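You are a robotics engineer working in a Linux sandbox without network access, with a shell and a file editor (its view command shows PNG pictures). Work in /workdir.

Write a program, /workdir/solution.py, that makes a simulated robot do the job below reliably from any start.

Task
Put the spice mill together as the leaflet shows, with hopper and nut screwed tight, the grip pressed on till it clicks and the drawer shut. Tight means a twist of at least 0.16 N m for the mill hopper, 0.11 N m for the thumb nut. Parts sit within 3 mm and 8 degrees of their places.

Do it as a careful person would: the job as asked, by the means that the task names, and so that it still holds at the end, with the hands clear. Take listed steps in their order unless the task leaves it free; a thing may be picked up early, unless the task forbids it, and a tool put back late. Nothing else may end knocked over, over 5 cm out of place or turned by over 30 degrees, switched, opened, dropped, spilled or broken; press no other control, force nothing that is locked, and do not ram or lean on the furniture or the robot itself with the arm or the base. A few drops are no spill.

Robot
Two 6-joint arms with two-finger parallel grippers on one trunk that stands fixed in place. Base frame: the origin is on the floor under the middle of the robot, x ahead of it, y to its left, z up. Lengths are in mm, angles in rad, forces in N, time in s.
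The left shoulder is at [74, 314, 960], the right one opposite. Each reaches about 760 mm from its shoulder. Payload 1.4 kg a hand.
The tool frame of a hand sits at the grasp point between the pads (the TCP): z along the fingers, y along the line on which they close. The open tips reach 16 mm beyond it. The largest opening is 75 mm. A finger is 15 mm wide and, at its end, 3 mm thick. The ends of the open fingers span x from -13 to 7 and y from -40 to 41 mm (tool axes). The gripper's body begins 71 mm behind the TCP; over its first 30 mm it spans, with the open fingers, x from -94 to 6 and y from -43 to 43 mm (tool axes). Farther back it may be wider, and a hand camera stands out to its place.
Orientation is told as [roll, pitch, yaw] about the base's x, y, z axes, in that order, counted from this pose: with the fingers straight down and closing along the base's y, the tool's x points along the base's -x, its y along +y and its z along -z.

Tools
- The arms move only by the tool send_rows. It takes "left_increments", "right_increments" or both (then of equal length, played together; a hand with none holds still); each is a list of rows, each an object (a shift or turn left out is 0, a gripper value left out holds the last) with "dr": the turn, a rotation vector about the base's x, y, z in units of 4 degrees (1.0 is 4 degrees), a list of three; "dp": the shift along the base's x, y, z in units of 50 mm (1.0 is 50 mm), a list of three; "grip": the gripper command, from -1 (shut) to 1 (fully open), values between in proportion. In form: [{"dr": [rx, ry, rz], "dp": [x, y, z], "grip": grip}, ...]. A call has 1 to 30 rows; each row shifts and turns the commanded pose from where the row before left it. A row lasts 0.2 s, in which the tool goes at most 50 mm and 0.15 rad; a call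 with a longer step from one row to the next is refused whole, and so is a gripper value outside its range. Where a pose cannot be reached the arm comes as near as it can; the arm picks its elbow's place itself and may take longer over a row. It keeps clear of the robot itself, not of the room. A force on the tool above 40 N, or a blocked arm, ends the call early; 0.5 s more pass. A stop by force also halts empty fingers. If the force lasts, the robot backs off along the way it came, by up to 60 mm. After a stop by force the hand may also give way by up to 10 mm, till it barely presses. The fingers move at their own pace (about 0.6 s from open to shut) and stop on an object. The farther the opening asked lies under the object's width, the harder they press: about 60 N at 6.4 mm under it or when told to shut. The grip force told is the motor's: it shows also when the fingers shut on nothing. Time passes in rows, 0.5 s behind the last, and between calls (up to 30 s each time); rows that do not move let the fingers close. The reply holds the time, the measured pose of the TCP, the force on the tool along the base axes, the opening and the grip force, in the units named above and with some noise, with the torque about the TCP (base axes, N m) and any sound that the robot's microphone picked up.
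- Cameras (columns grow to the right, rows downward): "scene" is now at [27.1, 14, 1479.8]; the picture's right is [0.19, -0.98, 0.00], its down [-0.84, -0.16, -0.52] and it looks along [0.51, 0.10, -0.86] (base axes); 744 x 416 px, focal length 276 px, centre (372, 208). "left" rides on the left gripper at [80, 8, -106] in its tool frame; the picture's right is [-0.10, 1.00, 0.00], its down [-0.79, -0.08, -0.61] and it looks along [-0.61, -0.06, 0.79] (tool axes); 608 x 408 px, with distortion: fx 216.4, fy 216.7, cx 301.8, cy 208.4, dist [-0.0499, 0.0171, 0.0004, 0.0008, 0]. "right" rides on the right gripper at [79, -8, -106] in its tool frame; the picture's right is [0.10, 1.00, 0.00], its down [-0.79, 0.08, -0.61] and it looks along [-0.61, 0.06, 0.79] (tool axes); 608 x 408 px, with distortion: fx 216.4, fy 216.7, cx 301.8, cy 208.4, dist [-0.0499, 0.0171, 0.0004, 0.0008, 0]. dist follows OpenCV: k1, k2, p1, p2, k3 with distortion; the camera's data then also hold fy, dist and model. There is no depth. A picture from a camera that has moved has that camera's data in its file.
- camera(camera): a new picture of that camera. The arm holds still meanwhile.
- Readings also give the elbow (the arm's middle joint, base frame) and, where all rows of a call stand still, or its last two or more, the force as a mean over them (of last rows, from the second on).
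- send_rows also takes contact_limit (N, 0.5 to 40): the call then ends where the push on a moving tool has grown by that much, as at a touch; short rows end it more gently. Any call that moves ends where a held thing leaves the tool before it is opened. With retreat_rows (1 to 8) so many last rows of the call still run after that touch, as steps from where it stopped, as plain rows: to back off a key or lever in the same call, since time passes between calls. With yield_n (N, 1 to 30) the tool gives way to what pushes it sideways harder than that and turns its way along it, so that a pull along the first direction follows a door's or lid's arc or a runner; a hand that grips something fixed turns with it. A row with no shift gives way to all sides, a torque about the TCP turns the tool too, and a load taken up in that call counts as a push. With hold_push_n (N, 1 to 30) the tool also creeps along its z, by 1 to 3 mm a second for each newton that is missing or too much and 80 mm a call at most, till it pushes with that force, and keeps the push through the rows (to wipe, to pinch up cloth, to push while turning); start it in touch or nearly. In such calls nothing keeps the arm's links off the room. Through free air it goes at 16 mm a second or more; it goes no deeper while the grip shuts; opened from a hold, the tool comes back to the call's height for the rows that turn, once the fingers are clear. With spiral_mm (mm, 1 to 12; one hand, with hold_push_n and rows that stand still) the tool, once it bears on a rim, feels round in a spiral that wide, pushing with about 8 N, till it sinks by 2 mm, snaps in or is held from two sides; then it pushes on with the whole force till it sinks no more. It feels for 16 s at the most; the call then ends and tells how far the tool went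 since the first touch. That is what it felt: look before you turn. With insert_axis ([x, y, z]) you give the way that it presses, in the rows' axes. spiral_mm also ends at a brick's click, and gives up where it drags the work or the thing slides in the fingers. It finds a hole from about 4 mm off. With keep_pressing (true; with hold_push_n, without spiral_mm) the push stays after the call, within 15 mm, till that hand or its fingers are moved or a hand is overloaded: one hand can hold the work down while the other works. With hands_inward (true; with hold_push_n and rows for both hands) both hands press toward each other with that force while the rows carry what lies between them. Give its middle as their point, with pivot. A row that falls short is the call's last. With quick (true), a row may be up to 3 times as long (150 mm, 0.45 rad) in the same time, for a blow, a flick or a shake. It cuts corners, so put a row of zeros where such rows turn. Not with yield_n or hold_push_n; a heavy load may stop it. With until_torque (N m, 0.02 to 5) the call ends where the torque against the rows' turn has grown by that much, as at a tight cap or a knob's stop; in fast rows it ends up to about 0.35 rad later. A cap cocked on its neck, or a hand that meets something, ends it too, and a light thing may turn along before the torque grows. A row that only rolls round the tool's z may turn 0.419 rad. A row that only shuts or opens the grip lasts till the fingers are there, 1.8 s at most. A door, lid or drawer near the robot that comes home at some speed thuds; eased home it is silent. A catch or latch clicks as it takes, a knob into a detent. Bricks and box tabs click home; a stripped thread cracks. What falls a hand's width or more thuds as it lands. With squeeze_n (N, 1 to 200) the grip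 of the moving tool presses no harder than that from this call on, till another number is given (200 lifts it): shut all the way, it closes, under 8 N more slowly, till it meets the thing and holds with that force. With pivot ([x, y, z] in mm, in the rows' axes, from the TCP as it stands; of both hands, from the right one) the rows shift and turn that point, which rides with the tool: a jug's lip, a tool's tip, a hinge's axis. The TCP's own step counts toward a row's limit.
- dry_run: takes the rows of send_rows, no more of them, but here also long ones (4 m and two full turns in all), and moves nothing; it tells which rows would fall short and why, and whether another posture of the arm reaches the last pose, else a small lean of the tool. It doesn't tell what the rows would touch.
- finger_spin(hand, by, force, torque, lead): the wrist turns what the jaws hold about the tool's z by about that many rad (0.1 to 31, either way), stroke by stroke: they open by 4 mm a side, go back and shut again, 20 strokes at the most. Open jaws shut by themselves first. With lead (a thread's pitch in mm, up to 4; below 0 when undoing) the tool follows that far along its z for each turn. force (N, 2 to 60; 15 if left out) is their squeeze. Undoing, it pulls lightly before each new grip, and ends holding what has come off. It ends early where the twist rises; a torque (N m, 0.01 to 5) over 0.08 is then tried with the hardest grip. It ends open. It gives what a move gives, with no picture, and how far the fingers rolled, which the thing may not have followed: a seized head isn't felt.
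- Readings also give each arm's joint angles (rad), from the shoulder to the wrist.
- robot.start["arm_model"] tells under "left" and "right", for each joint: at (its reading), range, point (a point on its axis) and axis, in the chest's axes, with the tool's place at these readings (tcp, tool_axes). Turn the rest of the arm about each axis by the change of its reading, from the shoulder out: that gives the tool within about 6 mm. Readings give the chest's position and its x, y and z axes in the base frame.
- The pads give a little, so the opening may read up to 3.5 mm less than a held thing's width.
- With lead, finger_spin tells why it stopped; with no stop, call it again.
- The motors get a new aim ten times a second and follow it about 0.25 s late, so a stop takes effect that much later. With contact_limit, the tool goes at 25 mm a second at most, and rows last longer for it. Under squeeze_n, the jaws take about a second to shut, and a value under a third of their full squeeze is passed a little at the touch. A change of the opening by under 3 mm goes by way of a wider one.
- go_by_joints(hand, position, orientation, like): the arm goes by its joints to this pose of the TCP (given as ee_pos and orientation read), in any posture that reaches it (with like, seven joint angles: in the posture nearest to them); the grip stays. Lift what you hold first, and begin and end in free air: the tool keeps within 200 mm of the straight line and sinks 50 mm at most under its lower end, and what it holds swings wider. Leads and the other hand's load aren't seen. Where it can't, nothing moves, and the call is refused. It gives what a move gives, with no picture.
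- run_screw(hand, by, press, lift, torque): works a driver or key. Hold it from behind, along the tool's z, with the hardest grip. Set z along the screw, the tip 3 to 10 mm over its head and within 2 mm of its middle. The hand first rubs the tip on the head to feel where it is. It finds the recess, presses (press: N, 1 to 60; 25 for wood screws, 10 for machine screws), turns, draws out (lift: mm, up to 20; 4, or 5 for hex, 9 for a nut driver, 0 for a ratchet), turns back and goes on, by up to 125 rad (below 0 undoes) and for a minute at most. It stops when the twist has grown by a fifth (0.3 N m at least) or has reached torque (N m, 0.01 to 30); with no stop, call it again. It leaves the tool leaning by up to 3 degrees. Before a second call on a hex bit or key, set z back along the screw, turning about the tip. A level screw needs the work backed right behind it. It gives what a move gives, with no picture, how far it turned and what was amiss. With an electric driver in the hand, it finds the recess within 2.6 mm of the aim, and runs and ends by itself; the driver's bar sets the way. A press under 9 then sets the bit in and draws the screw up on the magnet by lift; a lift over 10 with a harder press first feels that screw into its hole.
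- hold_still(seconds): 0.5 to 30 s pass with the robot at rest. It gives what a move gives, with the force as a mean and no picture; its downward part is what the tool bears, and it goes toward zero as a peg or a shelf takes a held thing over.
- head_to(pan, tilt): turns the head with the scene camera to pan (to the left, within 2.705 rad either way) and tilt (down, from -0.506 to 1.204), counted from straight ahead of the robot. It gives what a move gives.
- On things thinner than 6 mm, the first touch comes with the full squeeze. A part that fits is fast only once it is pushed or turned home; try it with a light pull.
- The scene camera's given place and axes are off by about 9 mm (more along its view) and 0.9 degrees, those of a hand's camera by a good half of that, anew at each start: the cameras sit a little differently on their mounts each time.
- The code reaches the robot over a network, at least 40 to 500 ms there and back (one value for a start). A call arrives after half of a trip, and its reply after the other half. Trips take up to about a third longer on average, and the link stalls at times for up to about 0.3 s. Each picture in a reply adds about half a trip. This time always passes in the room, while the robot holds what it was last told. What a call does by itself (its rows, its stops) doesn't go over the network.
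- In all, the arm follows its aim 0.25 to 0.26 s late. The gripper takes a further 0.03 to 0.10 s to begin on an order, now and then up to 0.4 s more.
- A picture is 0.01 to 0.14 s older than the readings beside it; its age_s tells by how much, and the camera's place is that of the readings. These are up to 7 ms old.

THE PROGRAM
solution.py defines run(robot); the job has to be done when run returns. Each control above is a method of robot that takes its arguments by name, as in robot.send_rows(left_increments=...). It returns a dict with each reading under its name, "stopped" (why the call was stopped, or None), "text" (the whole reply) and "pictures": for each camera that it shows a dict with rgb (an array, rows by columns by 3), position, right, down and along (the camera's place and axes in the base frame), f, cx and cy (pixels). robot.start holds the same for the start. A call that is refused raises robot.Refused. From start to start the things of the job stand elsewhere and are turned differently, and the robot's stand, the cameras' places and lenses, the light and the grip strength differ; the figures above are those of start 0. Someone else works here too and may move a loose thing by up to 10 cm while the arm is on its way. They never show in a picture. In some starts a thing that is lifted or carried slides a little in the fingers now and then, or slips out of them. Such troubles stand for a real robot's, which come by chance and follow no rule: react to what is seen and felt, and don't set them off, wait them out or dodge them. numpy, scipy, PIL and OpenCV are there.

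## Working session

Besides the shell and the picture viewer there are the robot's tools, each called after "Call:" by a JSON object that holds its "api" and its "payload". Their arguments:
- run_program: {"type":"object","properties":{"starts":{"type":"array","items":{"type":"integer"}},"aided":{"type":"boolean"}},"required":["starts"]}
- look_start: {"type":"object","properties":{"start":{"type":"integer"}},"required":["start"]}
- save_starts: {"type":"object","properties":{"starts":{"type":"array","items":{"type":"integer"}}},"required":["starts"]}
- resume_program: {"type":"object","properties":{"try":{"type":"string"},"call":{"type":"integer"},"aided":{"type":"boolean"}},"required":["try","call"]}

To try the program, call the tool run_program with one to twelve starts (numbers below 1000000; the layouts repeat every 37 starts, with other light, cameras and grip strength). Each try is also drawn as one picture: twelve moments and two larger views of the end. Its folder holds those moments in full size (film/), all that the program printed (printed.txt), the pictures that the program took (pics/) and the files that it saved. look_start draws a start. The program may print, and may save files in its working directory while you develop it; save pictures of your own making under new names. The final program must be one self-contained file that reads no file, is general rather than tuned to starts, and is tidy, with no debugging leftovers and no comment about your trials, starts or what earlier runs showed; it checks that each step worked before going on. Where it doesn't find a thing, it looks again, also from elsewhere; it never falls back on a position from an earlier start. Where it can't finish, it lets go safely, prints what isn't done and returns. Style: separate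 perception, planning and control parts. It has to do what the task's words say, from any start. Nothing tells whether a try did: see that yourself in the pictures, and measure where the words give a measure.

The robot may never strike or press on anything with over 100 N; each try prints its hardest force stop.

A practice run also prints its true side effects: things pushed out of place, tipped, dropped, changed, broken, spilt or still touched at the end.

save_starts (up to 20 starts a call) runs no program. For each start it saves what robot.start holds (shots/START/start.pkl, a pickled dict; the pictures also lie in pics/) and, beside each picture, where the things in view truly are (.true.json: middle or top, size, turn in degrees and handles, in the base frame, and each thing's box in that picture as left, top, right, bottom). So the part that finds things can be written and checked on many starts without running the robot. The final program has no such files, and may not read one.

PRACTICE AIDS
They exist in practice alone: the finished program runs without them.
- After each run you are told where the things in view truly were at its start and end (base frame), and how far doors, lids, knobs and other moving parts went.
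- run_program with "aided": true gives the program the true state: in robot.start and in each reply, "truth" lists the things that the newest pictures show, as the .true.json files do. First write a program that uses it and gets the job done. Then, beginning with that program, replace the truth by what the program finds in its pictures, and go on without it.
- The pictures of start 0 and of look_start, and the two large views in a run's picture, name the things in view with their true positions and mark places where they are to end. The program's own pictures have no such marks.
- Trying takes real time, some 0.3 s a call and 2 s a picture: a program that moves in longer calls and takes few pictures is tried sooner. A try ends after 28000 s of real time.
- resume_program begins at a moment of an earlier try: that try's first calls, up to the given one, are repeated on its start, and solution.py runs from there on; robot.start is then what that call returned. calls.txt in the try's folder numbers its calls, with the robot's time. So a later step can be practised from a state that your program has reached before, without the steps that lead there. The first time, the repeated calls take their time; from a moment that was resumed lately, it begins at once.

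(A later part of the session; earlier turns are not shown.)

```bash
cd /workdir; cat src/p6_job.py | sed -n 1,420p
```

```text
# ======================================================================================
# The job
# ======================================================================================

FOUND = 0.55
TIME_LIMIT = 3000.0
PARKED = {name: tool([220, 500 * side, 1010]) for name, side in SIDES.items()}
# Room above the table that the hands leave alone while things may be anywhere in it.
LOW_CLUTTER = Shape(box((-230, 260), (-520, 520), (0, 62), UNKNOWN))
HIGH_CLUTTER = Shape(box((-230, 260), (-520, 520), (0, 135), UNKNOWN))
AROUND = Shape(box((-110, 110), (-110, 110), (-60, 60), UNKNOWN))
SEARCH_PATTERN = [(0, 0), (0, 0), (-2.2, 0), (2.2, 0), (0, 2), (0, -2)] + [
    tuple(radius * level(angle)[:2]) for radius in (3.6, 5.5) for angle in (0, 3.1, 1, 4.2, 2.1, 5.2)]


class Mover:
    """Takes the arms from place to place among the things."""

    def __init__(self, body, world):
        self.body, self.world, self.whim = body, world, 0.0

    def space(self, arm, *without, clutter=None, parked=False, whim=0.0):
        other = self.body.other(arm)
        balls = other.kin.balls(other.kin.inverse(PARKED[other.name]), 75) if parked else other.balls()
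        extra = [(clutter, self.world.board)] if clutter else []
        return Space(arm.kin, self.world.board, self.world.things(*without) + extra, balls, whim)

    def spaces(self, *without):
        """Each arm's room while the other one is parked."""
        return {name: self.space(arm, *without, parked=True, whim=self.whim)
                for name, arm in self.body.arms.items()}

    def travel(self, arm, frame, clutter=None):
        goal = arm.kin.inverse(frame)
        if norm((goal - arm.q) * JOINT_LEVERS) < 25 and frame is PARKED[arm.name]:
            return
        if arm.kin.slack(goal) < 0:
            raise Setback(f"the {arm.name} arm can't reach its next pose")
        route = self.space(arm, clutter=clutter).route(arm.q, goal, arm.gap, arm.cargo())
        if route is None:
            raise Setback(f"no free way for the {arm.name} arm")
        for posture in route:
            arm.swing_to(posture)

    def reach(self, arm, frame, clutter):
        """Travels to a pose that can be done without; tells whether the arm got there."""
        try:
            self.travel(arm, frame, clutter)
        except Setback:
            return False
        return True

    def park(self, *arms):
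        for arm in arms or self.body.arms.values():
            self.travel(arm, PARKED[arm.name])

    def set_gap(self, arm, gap):
        """Sets the opening of empty fingers, and first takes them away from what they might touch."""
        gaps = np.linspace(arm.gap, gap, 4) if abs(gap - arm.gap) > 1.5 else ()
        if any(min(self.space(arm).clearances(arm.q[None], between)) < 6 for between in gaps):
            self.park(arm)
        arm.set_gap(gap)

    def rise(self, arm, height):
        """Goes straight up by this much, or as far as the arm reaches."""
        frames = shifted(arm.pose, np.linspace(0, height, int(height / 20) + 2)[1:, None] * Z)
        frames = frames[arm.kin.slack(arm.kin.inverse(frames)) > 0]
        if len(frames):
            arm.glide(*frames, pace=20)
            arm.learn_sag(0.9 if arm.part else 0.5)


class Observer:
    """Keeps the world up to date by looking."""

    def __init__(self, body, world, mover):
        self.body, self.world, self.mover = body, world, mover
        self.last_seen, self.missed_at = {}, {part: [] for part in PARTS}

    def survey(self):
        """Finds board and case, calibrates cameras and arms on them, and finds the parts."""
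        world = self.world
        self.mover.park()
        self.find_furniture()
        self.calibrate()
        world.loose[spindle] = Fit(world.board @ BLOCK_ON_BOARD @ pose(BLOCK_FLOOR * Z),
                                   floor=BOARD_TOP + BLOCK_FLOOR, play=0.02)
        views = []
        for name, arm in self.body.arms.items():
            for aside in (130, 310):
                views += self.look_at(apply(world.board, [10, SIDES[name] * aside, 0]), 270, 0, [arm])
            self.mover.travel(arm, PARKED[name], LOW_CLUTTER)
        views.append(self.body.look("scene"))
        world.leaflets = find_leaflet(views[-1], world.board)
        for part in (drawer, hopper, cover, crank, collar, nut, grip, ring):
            self.find_in(views, part)

    def find_furniture(self):
        body, world = self.body, self.world
        for clear, head in itertools.product((0.74, 0.55), (None, (0.3, 0.9), (-0.3, 0.9), (0.1, 1.05))):
            if head:
                body.turn_head(*head)
            body.calibration = None
            view = body.look("scene")
            board = find_board(view)
            calibration = Calibration({name: arm.kin for name, arm in body.arms.items()},
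                                      levelled(board.frame), levelled(board.frame))
            calibration.add("scene", "board", Sighting(view, BOARD, board, (0.3, 0.0005)))
            calibration.solve(2)
            body.calibration, world.board = calibration, calibration.places["board"]
            case = self.find_case(body.place(view, "scene"))
            spy.log("board %.2f case %.2f" % (board.support, case.score))  #dev
            if board.support > clear and case.score > FOUND:
                calibration.first["case"] = levelled(case.frame)
                calibration.add("scene", "case", Sighting(view, CASE, case, (0.3, 0.0005)))
                calibration.solve(1)
                world.board, world.case = calibration.places["board"], calibration.places["case"]
                return
        raise Impasse("the board with the mill's case is not to be seen")

    def find_case(self, view):
        world = self.world
        ways = [(rotation, BOARD_TOP, 0.004, 1) for rotation in about(2, TURNS)]
        shape, members = world.mill()
        return locate([view], shape, lambda point: ways, (world.board, *TABLE),
                      world.things(*members, *world.mounted), 2)

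    def calibrate(self):
        body, world, calibration = self.body, self.world, self.body.calibration
        taken = []
        for name, arm in body.arms.items():
            space = self.mover.space(arm, clutter=HIGH_CLUTTER)
            frames = calibration_views(space, apply(world.case, CASE.middle), 5)
            views, gaps = [], []
            for index, (frame, gap) in enumerate(zip(frames, (75, 50, 25, 8, 75))):
                arm.set_gap(gap)
                self.mover.reach(arm, frame, HIGH_CLUTTER)
                view = body.look(name)
                prior = spread(18, 0.06) if index < 3 else spread(8, 0.04)
                fit = track(view, CASE, calibration.places["case"], prior, [], 16)
                spy.log("cal %s %.2f" % (name, fit.score), 2)  #dev
                if fit.score > FOUND:
                    calibration.add(name, "case", Sighting(view, CASE, fit))
                    calibration.solve(1)
                views.append(view)
                gaps.append(round(arm.gap, 1))
            calibration.add(name, "fingers", find_fingers(views, gaps, arm.kin.given_mount))
            taken += [(name, view) for view in views]
            self.mover.travel(arm, PARKED[name], HIGH_CLUTTER)
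        calibration.solve(2)
        for name, view in taken:
            view.frame = calibration.camera(name, view.given)
            fit = refine([(view, BOARD, [(CASE, calibration.places["case"])])],
                         calibration.places["board"], spread(2, 0.004), (3, 2, 1.3, 0.9))
            calibration.add(name, "board", Sighting(view, BOARD, fit))
        misfits = calibration.solve(2)
        world.board, world.case = calibration.places["board"], calibration.places["case"]
        spy.calibrated(body, world, misfits)  #dev

    def mind_the_time(self):
        if self.body.readings["time"] > TIME_LIMIT:
            raise Impasse("it takes too long")

    def look_at(self, point, reach, bearing, arms=None):
        """A picture of a point by the hand that is best placed for it; none if neither can."""
        self.mind_the_time()
        arms = arms or list(self.body.arms.values())
        options = [(*lookout(self.mover.space(arm, clutter=LOW_CLUTTER, parked=True), point, reach, bearing), arm)
                   for arm in arms]
        _, frame, arm = min(options, key=lambda option: option[0] + norm(option[2].pose[:3, 3] - point) / 600)
        if frame is None:
            return []
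        self.mover.park(self.body.other(arm))
        if arm.part is None:
            self.mover.set_gap(arm, 75)
        return [self.body.look(arm.name)] if self.mover.reach(arm, frame, LOW_CLUTTER) else []

    def find_in(self, views, part):
        """Looks for a part in pictures; places where a close look did not show it count for less."""
        world = self.world

        def ways(point):
            trust = 0.85 ** sum(norm((point - place)[:2]) < 45 for place in self.missed_at[part])
            return [(*way, odds * trust) for *way, odds in ways_to_lie(part, world.board, point)]

        fit = locate(views, part.shape, ways, (world.board, *TABLE), world.things(part))
        spy.found(world, part, fit, "find")  #dev
        if fit.score > part.clear:
            world.loose[part] = replace(fit, odds=max(fit.odds, 0.9))
        return fit.score > part.clear

    def search(self, part):
        """Looks for a part around where it was last, and then all over the table from several sides."""
        world, near, views = self.world, self.last_seen.get(part), []
        by_mill = near is not None and norm((near - world.case[:3, 3])[:2]) < 130
        if by_mill and self.find_on_mill(part):
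            return
        spots = [(apply(world.board, [x, y, 0]), bearing) for bearing in (0.6, -0.6)
                 for x, y in ((0, 280), (0, -280), (-90, 0), (130, 180), (130, -180))]
        if near is not None:
            near, bearing = np.r_[near[:2], BOARD_TOP], CHANCE.uniform(-0.3, 0.3)
            spots = [(near, bearing + 0.45)] + sorted(spots, key=lambda spot: norm(spot[0] - near))
            views = self.look_at(near, 230, bearing - 0.45)
        for count, (point, bearing) in enumerate(spots):
            views = views[-1:] + self.look_at(point, 230, bearing)
            if self.find_in(views, part) or (count == (0 if by_mill else 5) and self.find_on_case(part)):
                return

    def lose(self, part):
        self.last_seen[part] = apply(self.world.loose.pop(part).frame, part.shape.middle)

    def look_on_mill(self, part):
        """A fresh look for a part on its way into the mill; the fit is in the case's frame."""
        world = self.world
        for view in self.look_at(apply(world.case @ world.seat(part), part.shape.middle), 210, 0):
            return self.sight_mounted(view, self.sight_mill(view), part)
        return Fit(world.seat(part))

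    def find_on_mill(self, part):
        """Looks whether a lost part has stayed on its way into the mill, or dropped into place."""
        world, fit = self.world, self.look_on_mill(part)
        off = (fit.frame - world.seat(part))[:3, 3]
        spy.log("on mill? %s %.2f %s" % (part.name, fit.score, off.round(1)))  #dev
        turned = world.screwed.pop(part, 0.0)
        if fit.score < part.clear - 0.13:
            return False
        if part is drawer:
            world.mounted[part] = shifted(drawer.seat, off[1] * Y)
        elif norm(off) < 2.5 and not part.thread and part is not grip:
            world.mounted[part] = world.seat(part)
        else:
            world.loose[part] = Fit(world.case @ fit.frame, play=0.05)
            if part.thread and (turned > 2 * np.pi or norm(off) < part.thread.length + 3.5):
                world.screwed[part] = turned
        return True

    def find_on_case(self, part):
        """Looks whether a lost part has fallen onto the top of the case."""
        world = self.world
        top = shifted(world.case, CASE_TOP.high[2] * Z)
        ways = [(rotation, top[2, 3], play, odds)
                for rotation, _, play, odds in ways_to_lie(part, world.board, world.board[:3, 3])]
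        views = [view for bearing in (0.7, -0.7) for view in self.look_at(top[:3, 3], 230, bearing)]
        fit = locate(views, part.shape, lambda point: ways, (top, CASE_TOP.low[:2], CASE_TOP.high[:2]),
                     world.things(part))
        spy.found(world, part, fit, "on case?")  #dev
        if fit.score > part.clear + 0.05:
            world.loose[part] = fit
        return part in world.loose

    def check_table(self):
        """Makes sure with the head camera that the things are where they were last seen, and
        searches for those that are not."""
        world = self.world
        self.mind_the_time()
        self.mover.park()
        view = self.body.look("scene")
        self.follow_board(view)
        shape, members = world.mill()
        mill = track(view, shape, world.case, spread((3, 3, 1), (0.005, 0.005, 0.03)), world.things(*members), 2)
        moved = step_between(world.case, mill.frame, world.case[:3, 3])
        spy.log("mill in scene %.2f %s %.1f" % (mill.score, moved[:3].round(1), np.degrees(moved[5])), 2)  #dev
        if mill.score < FOUND or norm(moved[:2]) > 5 or abs(moved[5]) > 0.035:
            self.refind_case(view)
        for part, fit in list(world.loose.items()):
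            others = world.things(part)
            if part is spindle or fit.floor is None or visibility(view, part.shape, fit.frame, others) < 0.8:
                continue
            spy.log("  still %s %.2f" % (part.name, overlap(view, part.shape, fit.frame, others, 3)), 3)  #dev
            if overlap(view, part.shape, fit.frame, others, 3) < 0.15:
                spy.log("GONE " + part.name)  #dev
                self.lose(part)
        for part in PARTS:
            if not world.knows(part):
                self.search(part)

    def follow_board(self, view):
        """If the board has slid, so has all that stands on it."""
        world = self.world
        fit = refine([(view, BOARD, world.things())], world.board, spread((10, 10, 0.01), (1e-4, 1e-4, 0.02)),
                     (5, 4, 3, 2, 1.3, 0.9))
        moved = step_between(world.board, fit.frame, world.board[:3, 3])
        spy.log("board in scene %.2f %s %.1f" % (fit.support, moved[:3].round(1), np.degrees(moved[5])), 2)  #dev
        if fit.support > 0.4 and norm(moved[:2]) + 200 * abs(moved[5]) > 4:
            spy.log("BOARD MOVED")  #dev
            motion = levelled(fit.frame) @ inv(world.board)
            world.board, world.case = motion @ world.board, motion @ world.case
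            for loose in world.loose.values():
                if loose.floor != TABLE_TOP:
                    loose.frame = motion @ loose.frame

    def refind_case(self, scene):
        world = self.world
        shape, members = world.mill()
        fit = self.find_case(scene)
        spy.log("REFIND CASE %.2f" % fit.score)  #dev
        if fit.score > FOUND:
            world.case = levelled(fit.frame)
        for bearing in (0, 0.6):
            for view in self.look_at(apply(world.case, CASE.middle), 260, bearing):
                fit = track(view, shape, world.case, spread((5, 5, 1), (0.004, 0.004, 0.04)), world.things(*members))
                if fit.score > FOUND:
                    world.case = levelled(fit.frame)
                    return
        raise Impasse("the mill's case is not to be found")

    def sight_lying(self, arm, part):
        """A close look at a loose part; tells whether it still lies as it was thought to."""
        world, view = self.world, self.body.look(arm.name)
        known, others = world.loose[part], world.things(part)
        if part in world.screwed:
            known.frame = self.sight_mill(view) @ world.on_thread(part)
            return True
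        fit = sharpened(view, part.shape, rest_on_floor(view, part.shape, known, others), others)
        spy.found(world, part, fit, "close")  #dev
        if fit.floor is not None and (part is not spindle or fit.score < part.clear):
            middle = apply(inv(world.board) @ known.frame, part.shape.middle)[:2]
            reach = 12 if fit.score > part.clear else 50
            rival = locate([view], part.shape, lambda point: ways_to_lie(part, world.board, point),
                           (world.board, middle - reach, middle + reach), others, 2)
            rival = rival if rival.frame is None else sharpened(view, part.shape, rival, others)
            if rival.score > 1.06 * fit.score:
                fit = rival
                spy.found(world, part, fit, "RIVAL")  #dev
        before = fit  #dev
        fit = right_way_up(view, part, fit, others)
        if before is not fit: spy.log("FLIPPED %.2f > %.2f" % (before.support, fit.support))  #dev
        if fit.score < part.clear - (0.15 if fit.support > 0.7 else 0.05):
            self.missed_at[part].append(apply(known.frame, part.shape.middle))
            self.lose(part)
            return False
        world.loose[part] = fit
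        return True

    def sight_held(self, arm, view):
        """Finds how the part sits in the fingers, which it may have slid in."""
        part, expected, others = arm.part, arm.held_pose, self.world.things()
        closing = arm.pose[:3, 1]
        ahead = unit(np.cross(closing, Z))
        axes = np.array([ahead, closing, np.cross(ahead, closing)]).T
        pads = apply(arm.pose, 8 * Z)
        lever = apply(expected, part.shape.middle) - pads
        fit = rated(refine([(view, part.shape, others)], expected,
                           spread((2.5, 0.5, 3), (0.012, 0.03, 0.012), axes, lever)), view, part.shape, others)
        slid = track(view, part.shape, expected, spread((3, 0.5, 6), (0.02, 0.2, 0.03), axes, lever), others)
        spy.held(self.world, arm, expected, fit, slid)  #dev
        if slid.score > max(1.05 * fit.score, 0.48) and norm(step_between(expected, slid.frame, pads)[:3]) < 20:
            fit = slid
        if fit.score > 0.35:
            arm.grasp = inv(right_way_up(view, part, fit, others).frame) @ arm.pose

    def sight_mill(self, view):
        """The case's pose as the arm that took this picture has it from there."""
        world = self.world
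        shape, members = world.mill()
        others = world.things(*members) + [(arm.part.shape, arm.held_pose)
                                           for arm in self.body.arms.values() if arm.part]
        fit = refine([(view, shape, others)], world.case, spread(2.0, (0.003, 0.003, 0.015)),
                     (4, 3, 2, 1.3, 0.9, 0.8))
        spy.mill(world, None, fit)  #dev
        if fit.support < 0.5 and visibility(view, CASE, world.case, others) < 0.15:
            return world.case
        if fit.support < 0.5:
            wide = track(view, shape, world.case, spread((8, 8, 2), (0.003, 0.003, 0.08)), others, 5)
            spy.mill(world, None, wide)  #dev
            if wide.support > fit.support + 0.1:
                fit, world.case = wide, levelled(wide.frame)
        if fit.support < 0.35:
            raise Setback("the mill is not where it was")
        return fit.frame

    def sight_mounted(self, view, case, part):
        """Finds a part anywhere on its way into its seat; the fit is in the case's frame."""
        others, way = self.world.things(part, case=case), -Y if part is drawer else Z
        seats = case @ shifted(self.world.seat(part) @ self.world.droop(part),
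                               np.arange(0, part.entry + 1, 6)[:, None] * way)
        seats = sorted(seats[1:], key=lambda seat: -overlap(view, part.shape, seat, others, 2))[:2] + [seats[0]]
        prior = spread(1.5 + 2 * abs(way), 0.04, case[:3, :3])
        fit = max((rated(refine([(view, part.shape, others)], seat, prior, (4, 3, 2, 1.3, 0.9, 0.8)),
                         view, part.shape, others) for seat in seats), key=lambda fit: fit.score)
        fit.frame = inv(case) @ fit.frame
        return fit

    def sight_crank(self, view, case):
        """Finds which way the mounted crank points; tells whether it is seen on its seat."""
        world = self.world
        seats = case @ spun(np.radians(np.arange(-60, 61, 3))) @ world.seat(crank) @ world.droop(crank)
        fit = best_of(view, CRANK, seats, lambda seat: spread(0.7, (0.01, 0.025, 0.03), seat[:3, :3],
                                                              seat[:3, :3] @ CRANK.middle),
                      world.things(crank, grip, case=case))
        spy.crank(world, case, fit)  #dev
        if fit.support > 0.5:
            world.mounted[crank] = inv(case) @ fit.frame
            world.crank_turn = heading(world.mounted[crank][:3, 0])
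        return fit.support > 0.5

    def look_at_crank(self, arm):
        """Finds the crank's direction with this hand's camera; gives the case's pose as seen."""
        view = self.body.look(arm.name)
        case = self.sight_mill(view)
        self.sight_crank(view, case)
        if grip in self.world.mounted:
            self.world.mounted[grip] = self.world.seat(grip)
        return case


class Assembler:
    """Does the steps of the leaflet one by one, and checks each."""

    def __init__(self, robot):
        self.body, self.world = Body(robot), World()
        self.mover = Mover(self.body, self.world)
        self.observer = Observer(self.body, self.world, self.mover)
        self.done = []
        spy.job = self  #dev

    def assemble(self):
        for arm in self.body.arms.values():
```

```bash
cd /workdir; cat src/p6_job.py | sed -n 420,947p
```

```text
        for arm in self.body.arms.values():
            arm.set_gap(75)
        self.persist(self.observer.survey)
        for part in PARTS:
            self.body.clicked = False
            self.persist(self.install, part)
            self.done.append(part)
        self.persist(self.point_crank)
        self.persist(self.inspect)

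    def persist(self, step, *parts):
        """Repeats a step until it has worked, and sorts things out after each setback."""
        for setbacks in range(8):
            self.mover.whim = 1.5 * (setbacks > 1)
            try:
                if setbacks:
                    self.free_hands()
                return step(*parts)
            except Setback as setback:
                print(f"Trying again: {setback}.")
                spy.setback(setback)  #dev
        raise Impasse("too many setbacks")

    def free_hands(self):
        """Puts down what the hands hold, or lets go of it where it is fast, and lifts them off."""
        world = self.world
        for part in world.screwed.keys() - world.mounted.keys():
            world.loose.pop(part, None)
            self.observer.last_seen[part] = world.case[:3, 3]
        if self.body.clicked and nut in self.done:
            world.mounted[grip] = world.seat(grip)
        for arm in sorted(self.body.arms.values(), key=lambda arm: arm.part is None):
            if arm.part in world.screwed or arm.part in world.mounted:
                arm.release()
            if arm.part:
                self.mover.rise(arm, self.lift_for(arm.part, arm.held_pose))
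                self.put_away(arm)
            elif arm.pose[2, 3] < BOARD_TOP + 215:
                arm.set_gap(min(75, arm.gap + 16))
                self.mover.rise(arm, 60)

    def install(self, part):
        """Brings a part to its seat, by as many moves as that takes."""
        world = self.world
        for _ in range(10):
            if part in world.mounted:
                return self.shut_drawer() if part is drawer else None
            self.observer.check_table()
            if part in world.mounted:
                continue
            if part not in world.loose:
                raise Setback(f"the {part.name} is not to be found")
            move = self.plan(part)
            spy.move(move)  #dev
            arm = self.body.arms[move.arm]
            if not self.take(arm, move):
                continue
            if move.part in world.screwed:
                self.fasten(arm, arm.held_pose)
                continue
            self.mover.rise(arm, self.lift_for(move.part, move.start))
            spy.tumble(self, arm)  #dev
            if not move.mounts:
                self.put_down(arm, move.end)
            elif part is drawer:
                self.insert_drawer(arm, move.end)
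            elif part is grip:
                self.fasten(arm, self.press_on(arm, move.end))
            else:
                self.fasten(arm, self.put_on(arm, move.end))
        raise Setback(f"the {part.name} doesn't get to the mill")

    def lift_for(self, part, frame):
        """How far a part has to rise to come free of whatever guides it."""
        local = inv(self.world.case) @ frame
        seat = self.world.seat(part)
        if norm((local - seat)[:2, 3]) < 25 and part is not drawer:
            return max(HOVER, seat[2, 3] + part.entry + 15 - local[2, 3])
        return HOVER

    def plan(self, part):
        """The next move toward mounting a part, which may be to set another one aside."""
        world, mover = self.world, self.mover
        in_lane = [other for other, fit in world.loose.items() if part is drawer
                   and other not in (drawer, spindle) and world.in_lane(other.shape, fit.frame)]
        spaces = goals = mover.spaces(part)
        if part is crank:
            world.crank_turn = plan_crank_turn(spaces, world)
        if part is nut:
            _, name, _, beside = plan_steadying(spaces, world.case @ world.mounted[crank])
            goals = {name: beside} if name else spaces
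        here = pose(apply(world.loose[part].frame, part.shape.middle))
        ranges = {other: norm(apply(inv(here) @ fit.frame, other.shape.middle)) for other, fit in world.loose.items()}
        neighbours = [other for other in sorted(ranges, key=ranges.get)
                      if other not in (part, spindle) and ranges[other] < 130]
        for moved in in_lane + [part] + neighbours:
            for spare in (9.0, 4.5):
                lift = self.lift_for(moved, world.loose[moved].frame)
                move = (plan_move(spaces, world, part, lift, goals, spare=spare) if moved is part else
                        plan_move(mover.spaces(moved), world, moved, lift, avoid=[(AROUND, here)], spare=spare))
                if move:
                    return move
        self.observer.lose(part)
        raise Setback(f"there is no way to take the {part.name} where it seems to lie")

    def take(self, arm, move):
        """Takes hold as planned; False if the part turns out to lie so that a new plan is due."""
        world, part, grasp = self.world, move.part, move.grasp
        self.mover.park(self.body.other(arm))
        self.mover.set_gap(arm, max(grasp.gap, 50))
        self.mover.travel(arm, shifted(move.start @ grasp.frame, HOVER * Z))
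        if not self.observer.sight_lying(arm, part):
            return False
        found = world.loose[part].frame
        found = aligned(move.start, found) if part.is_round else found
        change = step_between(move.start, found, apply(found, part.shape.middle))
        floor, free = self.mover.space(arm, part).clearances(arm.kin.inverse(found @ grasp.frame)[None], grasp.gap)
        if norm(change[:3]) > 18 or norm(change[3:]) > 0.3 or not (floor[0] > -3 and free[0] > 0):
            return False
        self.pinch(arm, part, found, grasp, max(0, -floor[0]))
        self.observer.lose(part)
        return True

    @staticmethod
    def come_down(arm, target, gap):
        """Lowers the empty hand onto a pose; gives by how much it misses that."""
        arm.set_gap(gap)
        arm.settle(shifted(target, 20 * Z), 2.0)
        arm.glide(target, pace=7)
        if 1.8 < norm((arm.pose - target)[:3, 3]) < 8:
            arm.learn_sag()
            arm.glide(target)
        miss = (arm.pose - target)[:3, 3]
        if norm(miss) > 4.5:
            raise Setback("the fingers met something on their way down")
        return miss

    def pinch(self, arm, part, frame, grasp, higher=0.0):
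        """Comes down on a part from above and shuts the fingers on it."""
        target = shifted(frame @ grasp.frame, higher * Z)
        miss = self.come_down(arm, target, grasp.gap)
        in_tool = target[:3, :3].T @ (miss + higher * Z)
        arm.close_on(part, grasp.frame @ pose(in_tool * [1, 0, 1]), grasp.hold.width)
        arm.taken_at = arm.pose
        spy.picked(self.world, arm, miss)  #dev

    def carry(self, arm, frame):
        """Takes the held part to a pose in free air."""
        part = arm.part
        try:
            self.mover.travel(arm, frame @ arm.grasp)
        finally:
            self.observer.last_seen[part] = arm.pose[:3, 3]

    def put_down(self, arm, rest):
        world, part = self.world, arm.part
        self.carry(arm, shifted(rest, 35 * Z))
        self.observer.sight_held(arm, self.body.look(arm.name))
        target = (aligned(arm.held_pose, rest) if part.is_round else rest) @ arm.grasp
        if arm.kin.slack(arm.kin.inverse(target)) < 0:
            target = shifted(arm.pose, (BOARD_TOP - apply(arm.held_pose, part.shape.corners)[:, 2].min()) * Z)
        arm.settle(shifted(target, 10 * Z), 2.5)
        arm.glide(shifted(target, -3 * Z), pace=5)
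        upright = rest[2, 2] > 0.99
        world.loose[part] = Fit(target @ inv(arm.grasp), floor=BOARD_TOP, play=0.004 if upright else 0.1)
        arm.release()
        self.mover.rise(arm, HOVER)
        if not upright:
            self.observer.sight_lying(arm, part)

    def put_away(self, arm):
        """Lays the held part on the nearest free spot that the arm can reach with it, or else back
        where it was taken from."""
        part = arm.part
        rests = np.concatenate([rest_poses(self.world, part, [roll])
                                for roll in (0,) * (part is not spindle) + part.rolls])
        rests = variants(part, rests).reshape(-1, 4, 4)
        grasp = Grasp(part.holds[0], 0, min(75, arm.width + 14), arm.grasp)
        costs = pick_costs(self.mover.space(arm), [grasp], rests, (0, HOVER), 0.75)[0]
        costs += norm(rests[:, :3, 3] - arm.pose[:3, 3], axis=1) / 200 + 3 * (1 - rests[:, 2, 2])
        if np.isfinite(costs).any():
            return self.put_down(arm, rests[costs.argmin()])
        self.carry(arm, shifted(arm.taken_at, HOVER * Z) @ inv(arm.grasp))
        arm.glide(shifted(arm.taken_at, Z), pace=6)
        arm.release()
        self.mover.rise(arm, HOVER)

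    def sight_seat(self, arm):
        """Looks at the held part and the mill.  Gives the case's pose as seen, and the pose that
        the part is to go to: its seat, or for the drawer the start of its way in."""
        world, part, view = self.world, arm.part, self.body.look(arm.name)
        self.observer.sight_held(arm, view)
        case = self.observer.sight_mill(view)
        goal = case @ world.seat(part)
        if arm.held_pose[2, 2] < 0.5:
            raise Setback(f"the {part.name} is the wrong way up")
        if part is drawer:
            goal = drawer_way(case, drawer_side(world.case, arm.kin))[0]
        if part is grip:
            self.observer.sight_crank(view, case)
            goal[:3, 3] = apply(case @ world.mounted[crank], (grip.seat - crank.seat)[:3, 3])
        return case, aligned(arm.held_pose, goal) if part.is_round else goal

    def line_up(self, arm, height):
        """Holds the part this high over its goal, and looks until a picture shows it there."""
        for _ in range(3):
            case, goal = self.sight_seat(arm)
            change = step_between(arm.held_pose, shifted(goal, height * Z), arm.pose[:3, 3])
            if norm(change[:2]) < 6 and abs(change[2]) < 8 and norm(change[3:]) < 0.07:
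                break
            arm.settle(shifted(goal, height * Z) @ arm.grasp, 2.5)
        return case, goal

    def insert_drawer(self, arm, start):
        """Slides the drawer into its opening as far as the fingers that hold it allow."""
        world = self.world
        self.carry(arm, shifted(start, HOVER * Z))
        arm.settle(shifted(start, 20 * Z) @ arm.grasp, 3)
        for _ in range(3):
            case, _ = self.line_up(arm, 20)
            way = drawer_way(case, drawer_side(world.case, arm.kin)) @ arm.grasp
            free = np.isfinite(self.mover.space(arm).costs(way, 75))
            way = way[:7 + int(free[7]) + int(free[7:].all())]
            arm.settle(shifted(way[0], 3 * Z))
            for stretch in (way[:7], way[6:]):
                arm.glide(*stretch[:-1], shifted(stretch[-1], 2 * case[:3, 1]), pace=3.5)
                out = drawer.seat[1, 3] - (inv(case) @ arm.held_pose)[1, 3]
                if out > DRAWER.high[1] - 15 or len(way) == 7:
                    break
            spy.log("drawer out %.1f way %d F %s" % (out, len(way), arm.reading("ft_force")))  #dev
            if out < DRAWER.high[1] - 15:
                world.mounted[drawer] = shifted(drawer.seat, -out * Y)
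                arm.release()
                return self.mover.rise(arm, HOVER)
            arm.glide(shifted(arm.pose, -8 * case[:3, 1]), way[0], shifted(way[0], 20 * Z), pace=6)
        raise Setback("the drawer doesn't go into its opening")

    def shut_drawer(self):
        """Pushes the drawer in by its knob until it stops where it is shut."""
        world, observer = self.world, self.observer
        for _ in range(4):
            out = drawer.seat[1, 3] - world.mounted[drawer][1, 3]
            name, grasp, left = plan_shutting(self.mover.spaces(drawer), world.case, out)
            if name is None:
                raise Impasse("the drawer's knob is out of reach")
            arm = self.body.arms[name]
            self.mover.park(self.body.other(arm))
            self.mover.set_gap(arm, max(grasp.gap, 55))
            self.mover.travel(arm, shifted(world.case @ world.mounted[drawer] @ grasp.frame, HOVER * Z))
            view = self.body.look(name)
            case = observer.sight_mill(view)
            fit = observer.sight_mounted(view, case, drawer)
            spy.log("knob %s gap %.0f p%.0f left %.0f: seen %.2f %s, thought out %.1f" % (name, grasp.gap, np.degrees(grasp.pitch), left, fit.score, fit.frame[:3, 3].round(1), out))  #dev
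            point = np.array(grasp.hold.point)
            at = apply(fit.frame if fit.score > 0.4 else world.mounted[drawer], point) - point
            out = self.push_drawer(arm, case, at, grasp, left)
            shut = not left and out < 3.5
            world.mounted[drawer] = drawer.seat if shut else shifted(drawer.seat, -max(out, 2) * Y)
            self.mover.rise(arm, HOVER)
            if shut:
                return
        raise Setback("the drawer doesn't shut")

    def push_drawer(self, arm, case, at, grasp, left):
        """Pushes the drawer from this place until it is `left` short of shut; gives how far out it stays."""
        if grasp.gap:
            self.pinch(arm, drawer, case @ pose(at), grasp)
        else:
            self.come_down(arm, case @ pose(at - 5 * Y) @ grasp.frame, 0)
        held = arm.grasp if arm.part else grasp.frame
        depths = np.linspace(at[1] + 3, drawer.seat[1, 3] + (-left if left else 12), 5)
        heights = drawer.seat[2, 3] + np.array([1, 2, 2, 2, 2 if left else 5])
        arm.glide(*(case @ pose(np.c_[0 * depths, depths, heights]) @ held), pace=6)
        out = drawer.seat[1, 3] - (inv(case) @ arm.pose @ inv(held))[1, 3]
        spy.log("pushed: out %.1f F %s" % (out, arm.reading("ft_force")))  #dev
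        if arm.part:
            arm.release()
        else:
            arm.glide(shifted(arm.pose, -8 * case[:3, 1]))
        return out

    def hover(self, arm, end):
        """Takes the held part to just above where it goes onto the mill."""
        spy.fault(self, arm, end)  #dev
        self.carry(arm, shifted(end, (arm.part.entry + 30) * Z))
        arm.settle(shifted(end, (arm.part.entry + 14) * Z) @ arm.grasp, 4)

    @staticmethod
    def probes(arm):
        """Small shifts to try in turn where a part meets an edge."""
        ahead = level(heading(-arm.pose[:3, 0]))
        return np.array(SEARCH_PATTERN) @ [ahead, np.cross(Z, ahead)]

    def put_on(self, arm, end):
        """Takes the held part over the mill and lets it down, feeling about where it meets an
        edge.  Gives the pose in which it has come to rest.  The nut sinks so little that it takes
        a picture to tell."""
        part = arm.part
        self.hover(arm, end)
        _, seat = self.line_up(arm, part.entry + 14)
        landing, top = part.thread.length if part.thread else 0, part.entry + 4
        for count, shift in enumerate(self.probes(arm)):
            self.descend(arm, shifted(seat, shift), top, landing)
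            spy.log("  lower %s: %.1f F %s" % (SEARCH_PATTERN[count], self.height(arm, seat), arm.reading("ft_force")))  #dev
            if part is crank and 3 < self.height(arm, seat) < 18:
                self.find_square(arm, shifted(seat, shift))
            if part is nut or self.beside(arm, seat) or (self.height(arm, seat) > landing + 2.8 and count % 4 < 2):
                _, seat = self.sight_seat(arm)
                spy.log("  seen at %s" % (arm.held_pose - seat)[:3, 3].round(1))  #dev
            if self.beside(arm, seat):
                spy.log("BESIDE")  #dev
                self.mover.rise(arm, max(6, part.entry + 14 - self.height(arm, seat)))
                _, seat = self.line_up(arm, part.entry + 14)
            elif self.height(arm, seat) < landing + part.leeway:
                return shifted(seat, self.height(arm, seat) * Z)
            top = min(self.height(arm, seat) + 4, part.entry + 4)
            arm.glide(shifted(arm.pose, 6 * Z))
        raise Setback(f"the {part.name} doesn't go down to its seat")

    def press_on(self, arm, end):
        """Feels for the crank's pin with the grip, lightly as the crank turns away at a push, and
        presses harder and harder until it clicks.  Gives the pose in which the grip is fast."""
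        self.hover(arm, end)
        for shift in self.probes(arm):
            _, seat = self.line_up(arm, grip.entry + 12)
            seated = shifted(seat, shift) @ arm.grasp
            arm.settle(shifted(seated, (grip.entry + 4) * Z))
            arm.glide(shifted(seated, 9 * Z), pace=5)
            spy.log("  touch %s: %.1f F %s" % (shift.round(1), self.height(arm, seat), arm.reading("ft_force")))  #dev
            if self.height(arm, seat) < 14.5:
                arm.glide(shifted(seated, -5 * Z), pace=5)
                spy.log("  down: %.1f F %s" % (self.height(arm, seat), arm.reading("ft_force")))  #dev
            for force in (6, 10, 14):
                if -3.5 < self.height(arm, seat) < 14.5 and not self.body.clicked:
                    arm.press(force)
                    spy.log("  press %d: %.1f F %s" % (force, self.height(arm, seat), arm.reading("ft_force")))  #dev
            arm.relax()
            if self.body.clicked or (abs(self.height(arm, seat)) < 4 and not self.comes_off(arm)):
                return shifted(seat, min(self.height(arm, seat), 2) * Z)
            arm.glide(shifted(arm.pose, (grip.entry + 12 - self.height(arm, seat)) * Z), pace=8)
        raise Setback("the grip doesn't click onto its pin")

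    @staticmethod
    def height(arm, seat):
        return (arm.held_pose - seat)[2, 3]

    @staticmethod
    def beside(arm, seat):
        return norm((arm.held_pose - seat)[:2, 3]) > 9

    def descend(self, arm, seat, top, bottom):
        """Lets the held part straight down between two heights, or until something holds it up."""
        arm.settle(shifted(seat, top * Z) @ arm.grasp)
        for height in np.linspace(top, bottom, int((top - bottom) / 25) + 2)[1:]:
            arm.glide(shifted(seat, (height - 6 * (height == bottom)) * Z) @ arm.grasp, pace=6)
            if self.height(arm, seat) > height + 4:
                break

    def find_square(self, arm, seat):
        """Turns the crank to and fro on the spindle's square until it drops, and back again."""
        seated, axis, angle = seat @ arm.grasp, seat[:3, 3], 0.0
        low, high = self.mover.space(arm).free_turn(shifted(seated, 8 * Z), axis, arm.gap, 0.1)
        for end in [end for end in np.clip([0.9, -0.9, 1.7, -1.7], low, high) if end] + [0.0]:
            dropped = self.height(arm, seat) < 8
            end = 0.0 if dropped else end
            angles = np.linspace(angle, end, int(abs(end - angle) / (0.14 if dropped else 0.06)) + 2)
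            arm.glide(*revolved(shifted(seated, (-2 if dropped else 5) * Z), angles, axis))
            spy.log("  square %.2f: %.1f" % (end, self.height(arm, seat)))  #dev
            angle = end
            if self.height(arm, seat) > 22:
                return
            if end == 0:
                break
        arm.glide(shifted(seated, -6 * Z))

    def fasten(self, arm, rest):
        """Makes the held part fast where it rests on the mill and lets go of it.  What hasn't been felt
        to be tight or heard to click is checked by sight."""
        world, part = self.world, arm.part
        if part.thread:
            self.screw(arm, rest)
        world.mounted[part] = world.seat(part)
        if part is grip:
            self.swing_crank(arm)
        arm.release()
        view = None if part.thread or part is grip else self.body.look(arm.name)
        self.mover.rise(arm, max(35, BOARD_TOP + 205 - arm.pose[2, 3]) if spindle in world.mounted else 40)
        if view:
            self.verify(view, part)

    def screw(self, arm, rest):
        """Screws the held part tight.  For the nut the other hand steadies the crank, and afterwards
        takes it back by as much as it has given way."""
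        world, part, start = self.world, arm.part, rest @ arm.grasp
        world.screwed.setdefault(part, 0.0)
        helper = self.steady_crank(arm) if part is nut else None
        steadied = helper and helper.pose
        low, high = self.mover.space(arm).free_turn(start, rest[:3, 3], min(75, arm.width + 13))
        spy.log("strokes %.2f %.2f" % (low, high))  #dev
        if high - low < 0.4:
            raise Setback(f"there is no room to turn the {part.name}")
        tight = Screwing(arm, start, rest[:3, 3], max(low, -2.0), min(high, 2.0), world.screwed).run()
        if not tight:
            if part is hopper and self.comes_off(arm):
                del world.screwed[part]
            raise Setback(f"the {part.name} doesn't get tight")
        if helper:
            arm.release()
            helper.glide(steadied, pace=6)
            helper.set_gap(36)
            helper.glide(helper.pose @ pose(-HOVER * Z))

    @staticmethod
    def comes_off(arm):
        """Whether a light pull lifts the held part.  Not for the nut: the spindle would come along."""
        before = arm.pose[2, 3]
        arm.glide(shifted(arm.pose, 14 * Z))
        arm.relax()
        return arm.pose[2, 3] > before + 6

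    def steady_crank(self, arm):
        """Puts the other hand's fingers on both sides of the crank's end."""
        world, helper = self.world, self.body.other(arm)
        spaces = {arm.name: self.mover.space(arm), helper.name: self.mover.space(helper)}
        _, _, frame, _ = plan_steadying(spaces, world.case @ world.mounted[crank], arm.name)
        if frame is None:
            raise Setback("the crank can't be steadied")
        on_crank = inv(world.case @ world.mounted[crank]) @ frame
        helper.set_gap(44)
        self.mover.travel(helper, frame @ pose(-HOVER * Z))
        case = self.observer.look_at_crank(helper)
        frame = case @ world.mounted[crank] @ on_crank
        helper.set_gap(36)
        helper.settle(frame @ pose(-22 * Z), 2.5)
        helper.settle(frame, 1.8)
        helper.set_gap(23)
        return helper

    def swing_crank(self, arm):
        """Takes the crank round by its grip toward the direction that the leaflet shows."""
        world = self.world
        for _ in range(3):
            start, axis = arm.pose, self.observer.look_at_crank(arm)[:3, 3]
            angle = np.clip(crank_way(world), *self.mover.space(arm, crank, grip).free_turn(start, axis, 44))
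            if abs(angle) < 0.02:
                break
            arm.glide(*revolved(start, np.linspace(0, angle, int(abs(angle) / 0.1) + 2)[1:], axis))
            world.crank_turn += wrap(heading(arm.held_pose[:3, 3] - axis)
                                     - heading((start @ inv(arm.grasp))[:3, 3] - axis))
            world.mounted.update({part: world.seat(part) for part in (crank, grip)})
            spy.log("swung to %.1f" % np.degrees(world.crank_turn))  #dev

    def point_crank(self):
        """Takes new holds on the grip for as long as the crank points elsewhere than on the leaflet."""
        world, mover = self.world, self.mover
        for _ in range(4):
            name, grasp = plan_swing(mover.spaces(crank, grip), world) if abs(world.crank_turn) > 0.1 else (None, None)
            if name is None:
                return
            spy.log("SWING %s p%.0f from %.0f" % (name, np.degrees(grasp.pitch), np.degrees(world.crank_turn)))  #dev
            arm = self.body.arms[name]
            mover.park(self.body.other(arm))
            mover.set_gap(arm, 50)
            mover.travel(arm, shifted(world.case @ world.seat(grip) @ grasp.frame, HOVER * Z))
            planned, case = world.crank_turn, self.observer.look_at_crank(arm)
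            if abs(wrap(world.crank_turn - planned)) < 0.2:
                self.pinch(arm, grip, case @ world.seat(grip), grasp)
                self.swing_crank(arm)
                arm.release()
                mover.rise(arm, HOVER)

    def verify(self, view, part):
        """Checks in a picture that a part sits on its seat; if not, it counts as loose or lost."""
        world, observer = self.world, self.observer
        case = observer.sight_mill(view)
        fit = observer.sight_mounted(view, case, part)
        spy.verified(world, part, fit, (fit.frame - world.seat(part))[:3, 3], angle_between(fit.frame[:3, 2], Z))  #dev
        if observer.sight_crank(view, case) if part is crank else self.is_seated(part, fit):
            return
        fit = observer.look_on_mill(part)
        spy.verified(world, part, fit, (fit.frame - world.seat(part))[:3, 3], angle_between(fit.frame[:3, 2], Z))  #dev
        if not self.is_seated(part, fit):
            del world.mounted[part]
            if fit.score > part.clear - 0.13:
                world.loose[part] = Fit(world.case @ fit.frame, play=0.05)
            raise Setback(f"the {part.name} is not on its seat")

    def is_seated(self, part, fit):
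        """A faint sighting shows that a part is there, but only a clear one how high it sits."""
        too_high = (fit.frame - self.world.seat(part))[2, 3] > 3.7
        return fit.score > part.clear - 0.22 and not (too_high and fit.score > FOUND)

    def inspect(self):
        """A last look at the drawer, which is shut again if it has crept out."""
        world, observer = self.world, self.observer
        front = apply(world.case @ drawer.seat, KNOB[0].point)
        arm = min(self.body.arms.values(), key=lambda arm: abs(unit(front - arm.kin.base) @ world.case[:3, 1] - 0.3))
        for view in observer.look_at(front, 220, 0, [arm]):
            fit = observer.sight_mounted(view, observer.sight_mill(view), drawer)
            out = (drawer.seat - fit.frame)[1, 3]
            spy.log("INSPECT drawer %.2f out %.1f" % (fit.score, out))  #dev
            if fit.score > 0.4 and out > 4:
                world.mounted[drawer] = shifted(drawer.seat, -out * Y)
                self.shut_drawer()

    def stand_clear(self):
        """Empties the hands and takes them away from the things."""
        try:
            self.free_hands()
        except (Setback, Impasse):
            pass
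        for arm in self.body.arms.values():
            try:
                self.mover.park(arm)
            except Setback:
                self.mover.rise(arm, 60)


def run(robot):
    assembler = Assembler(robot)
    try:
        assembler.assemble()
        print("The spice mill is put together.")
    except (Impasse, Setback, robot.Refused) as reason:
        missing = ", ".join(part.name for part in PARTS if part not in assembler.done)
        print(f"Not finished: {reason}. Not done: {missing or 'shutting the drawer'}.")
    assembler.stand_clear()
    spy.end(assembler)  #dev
```

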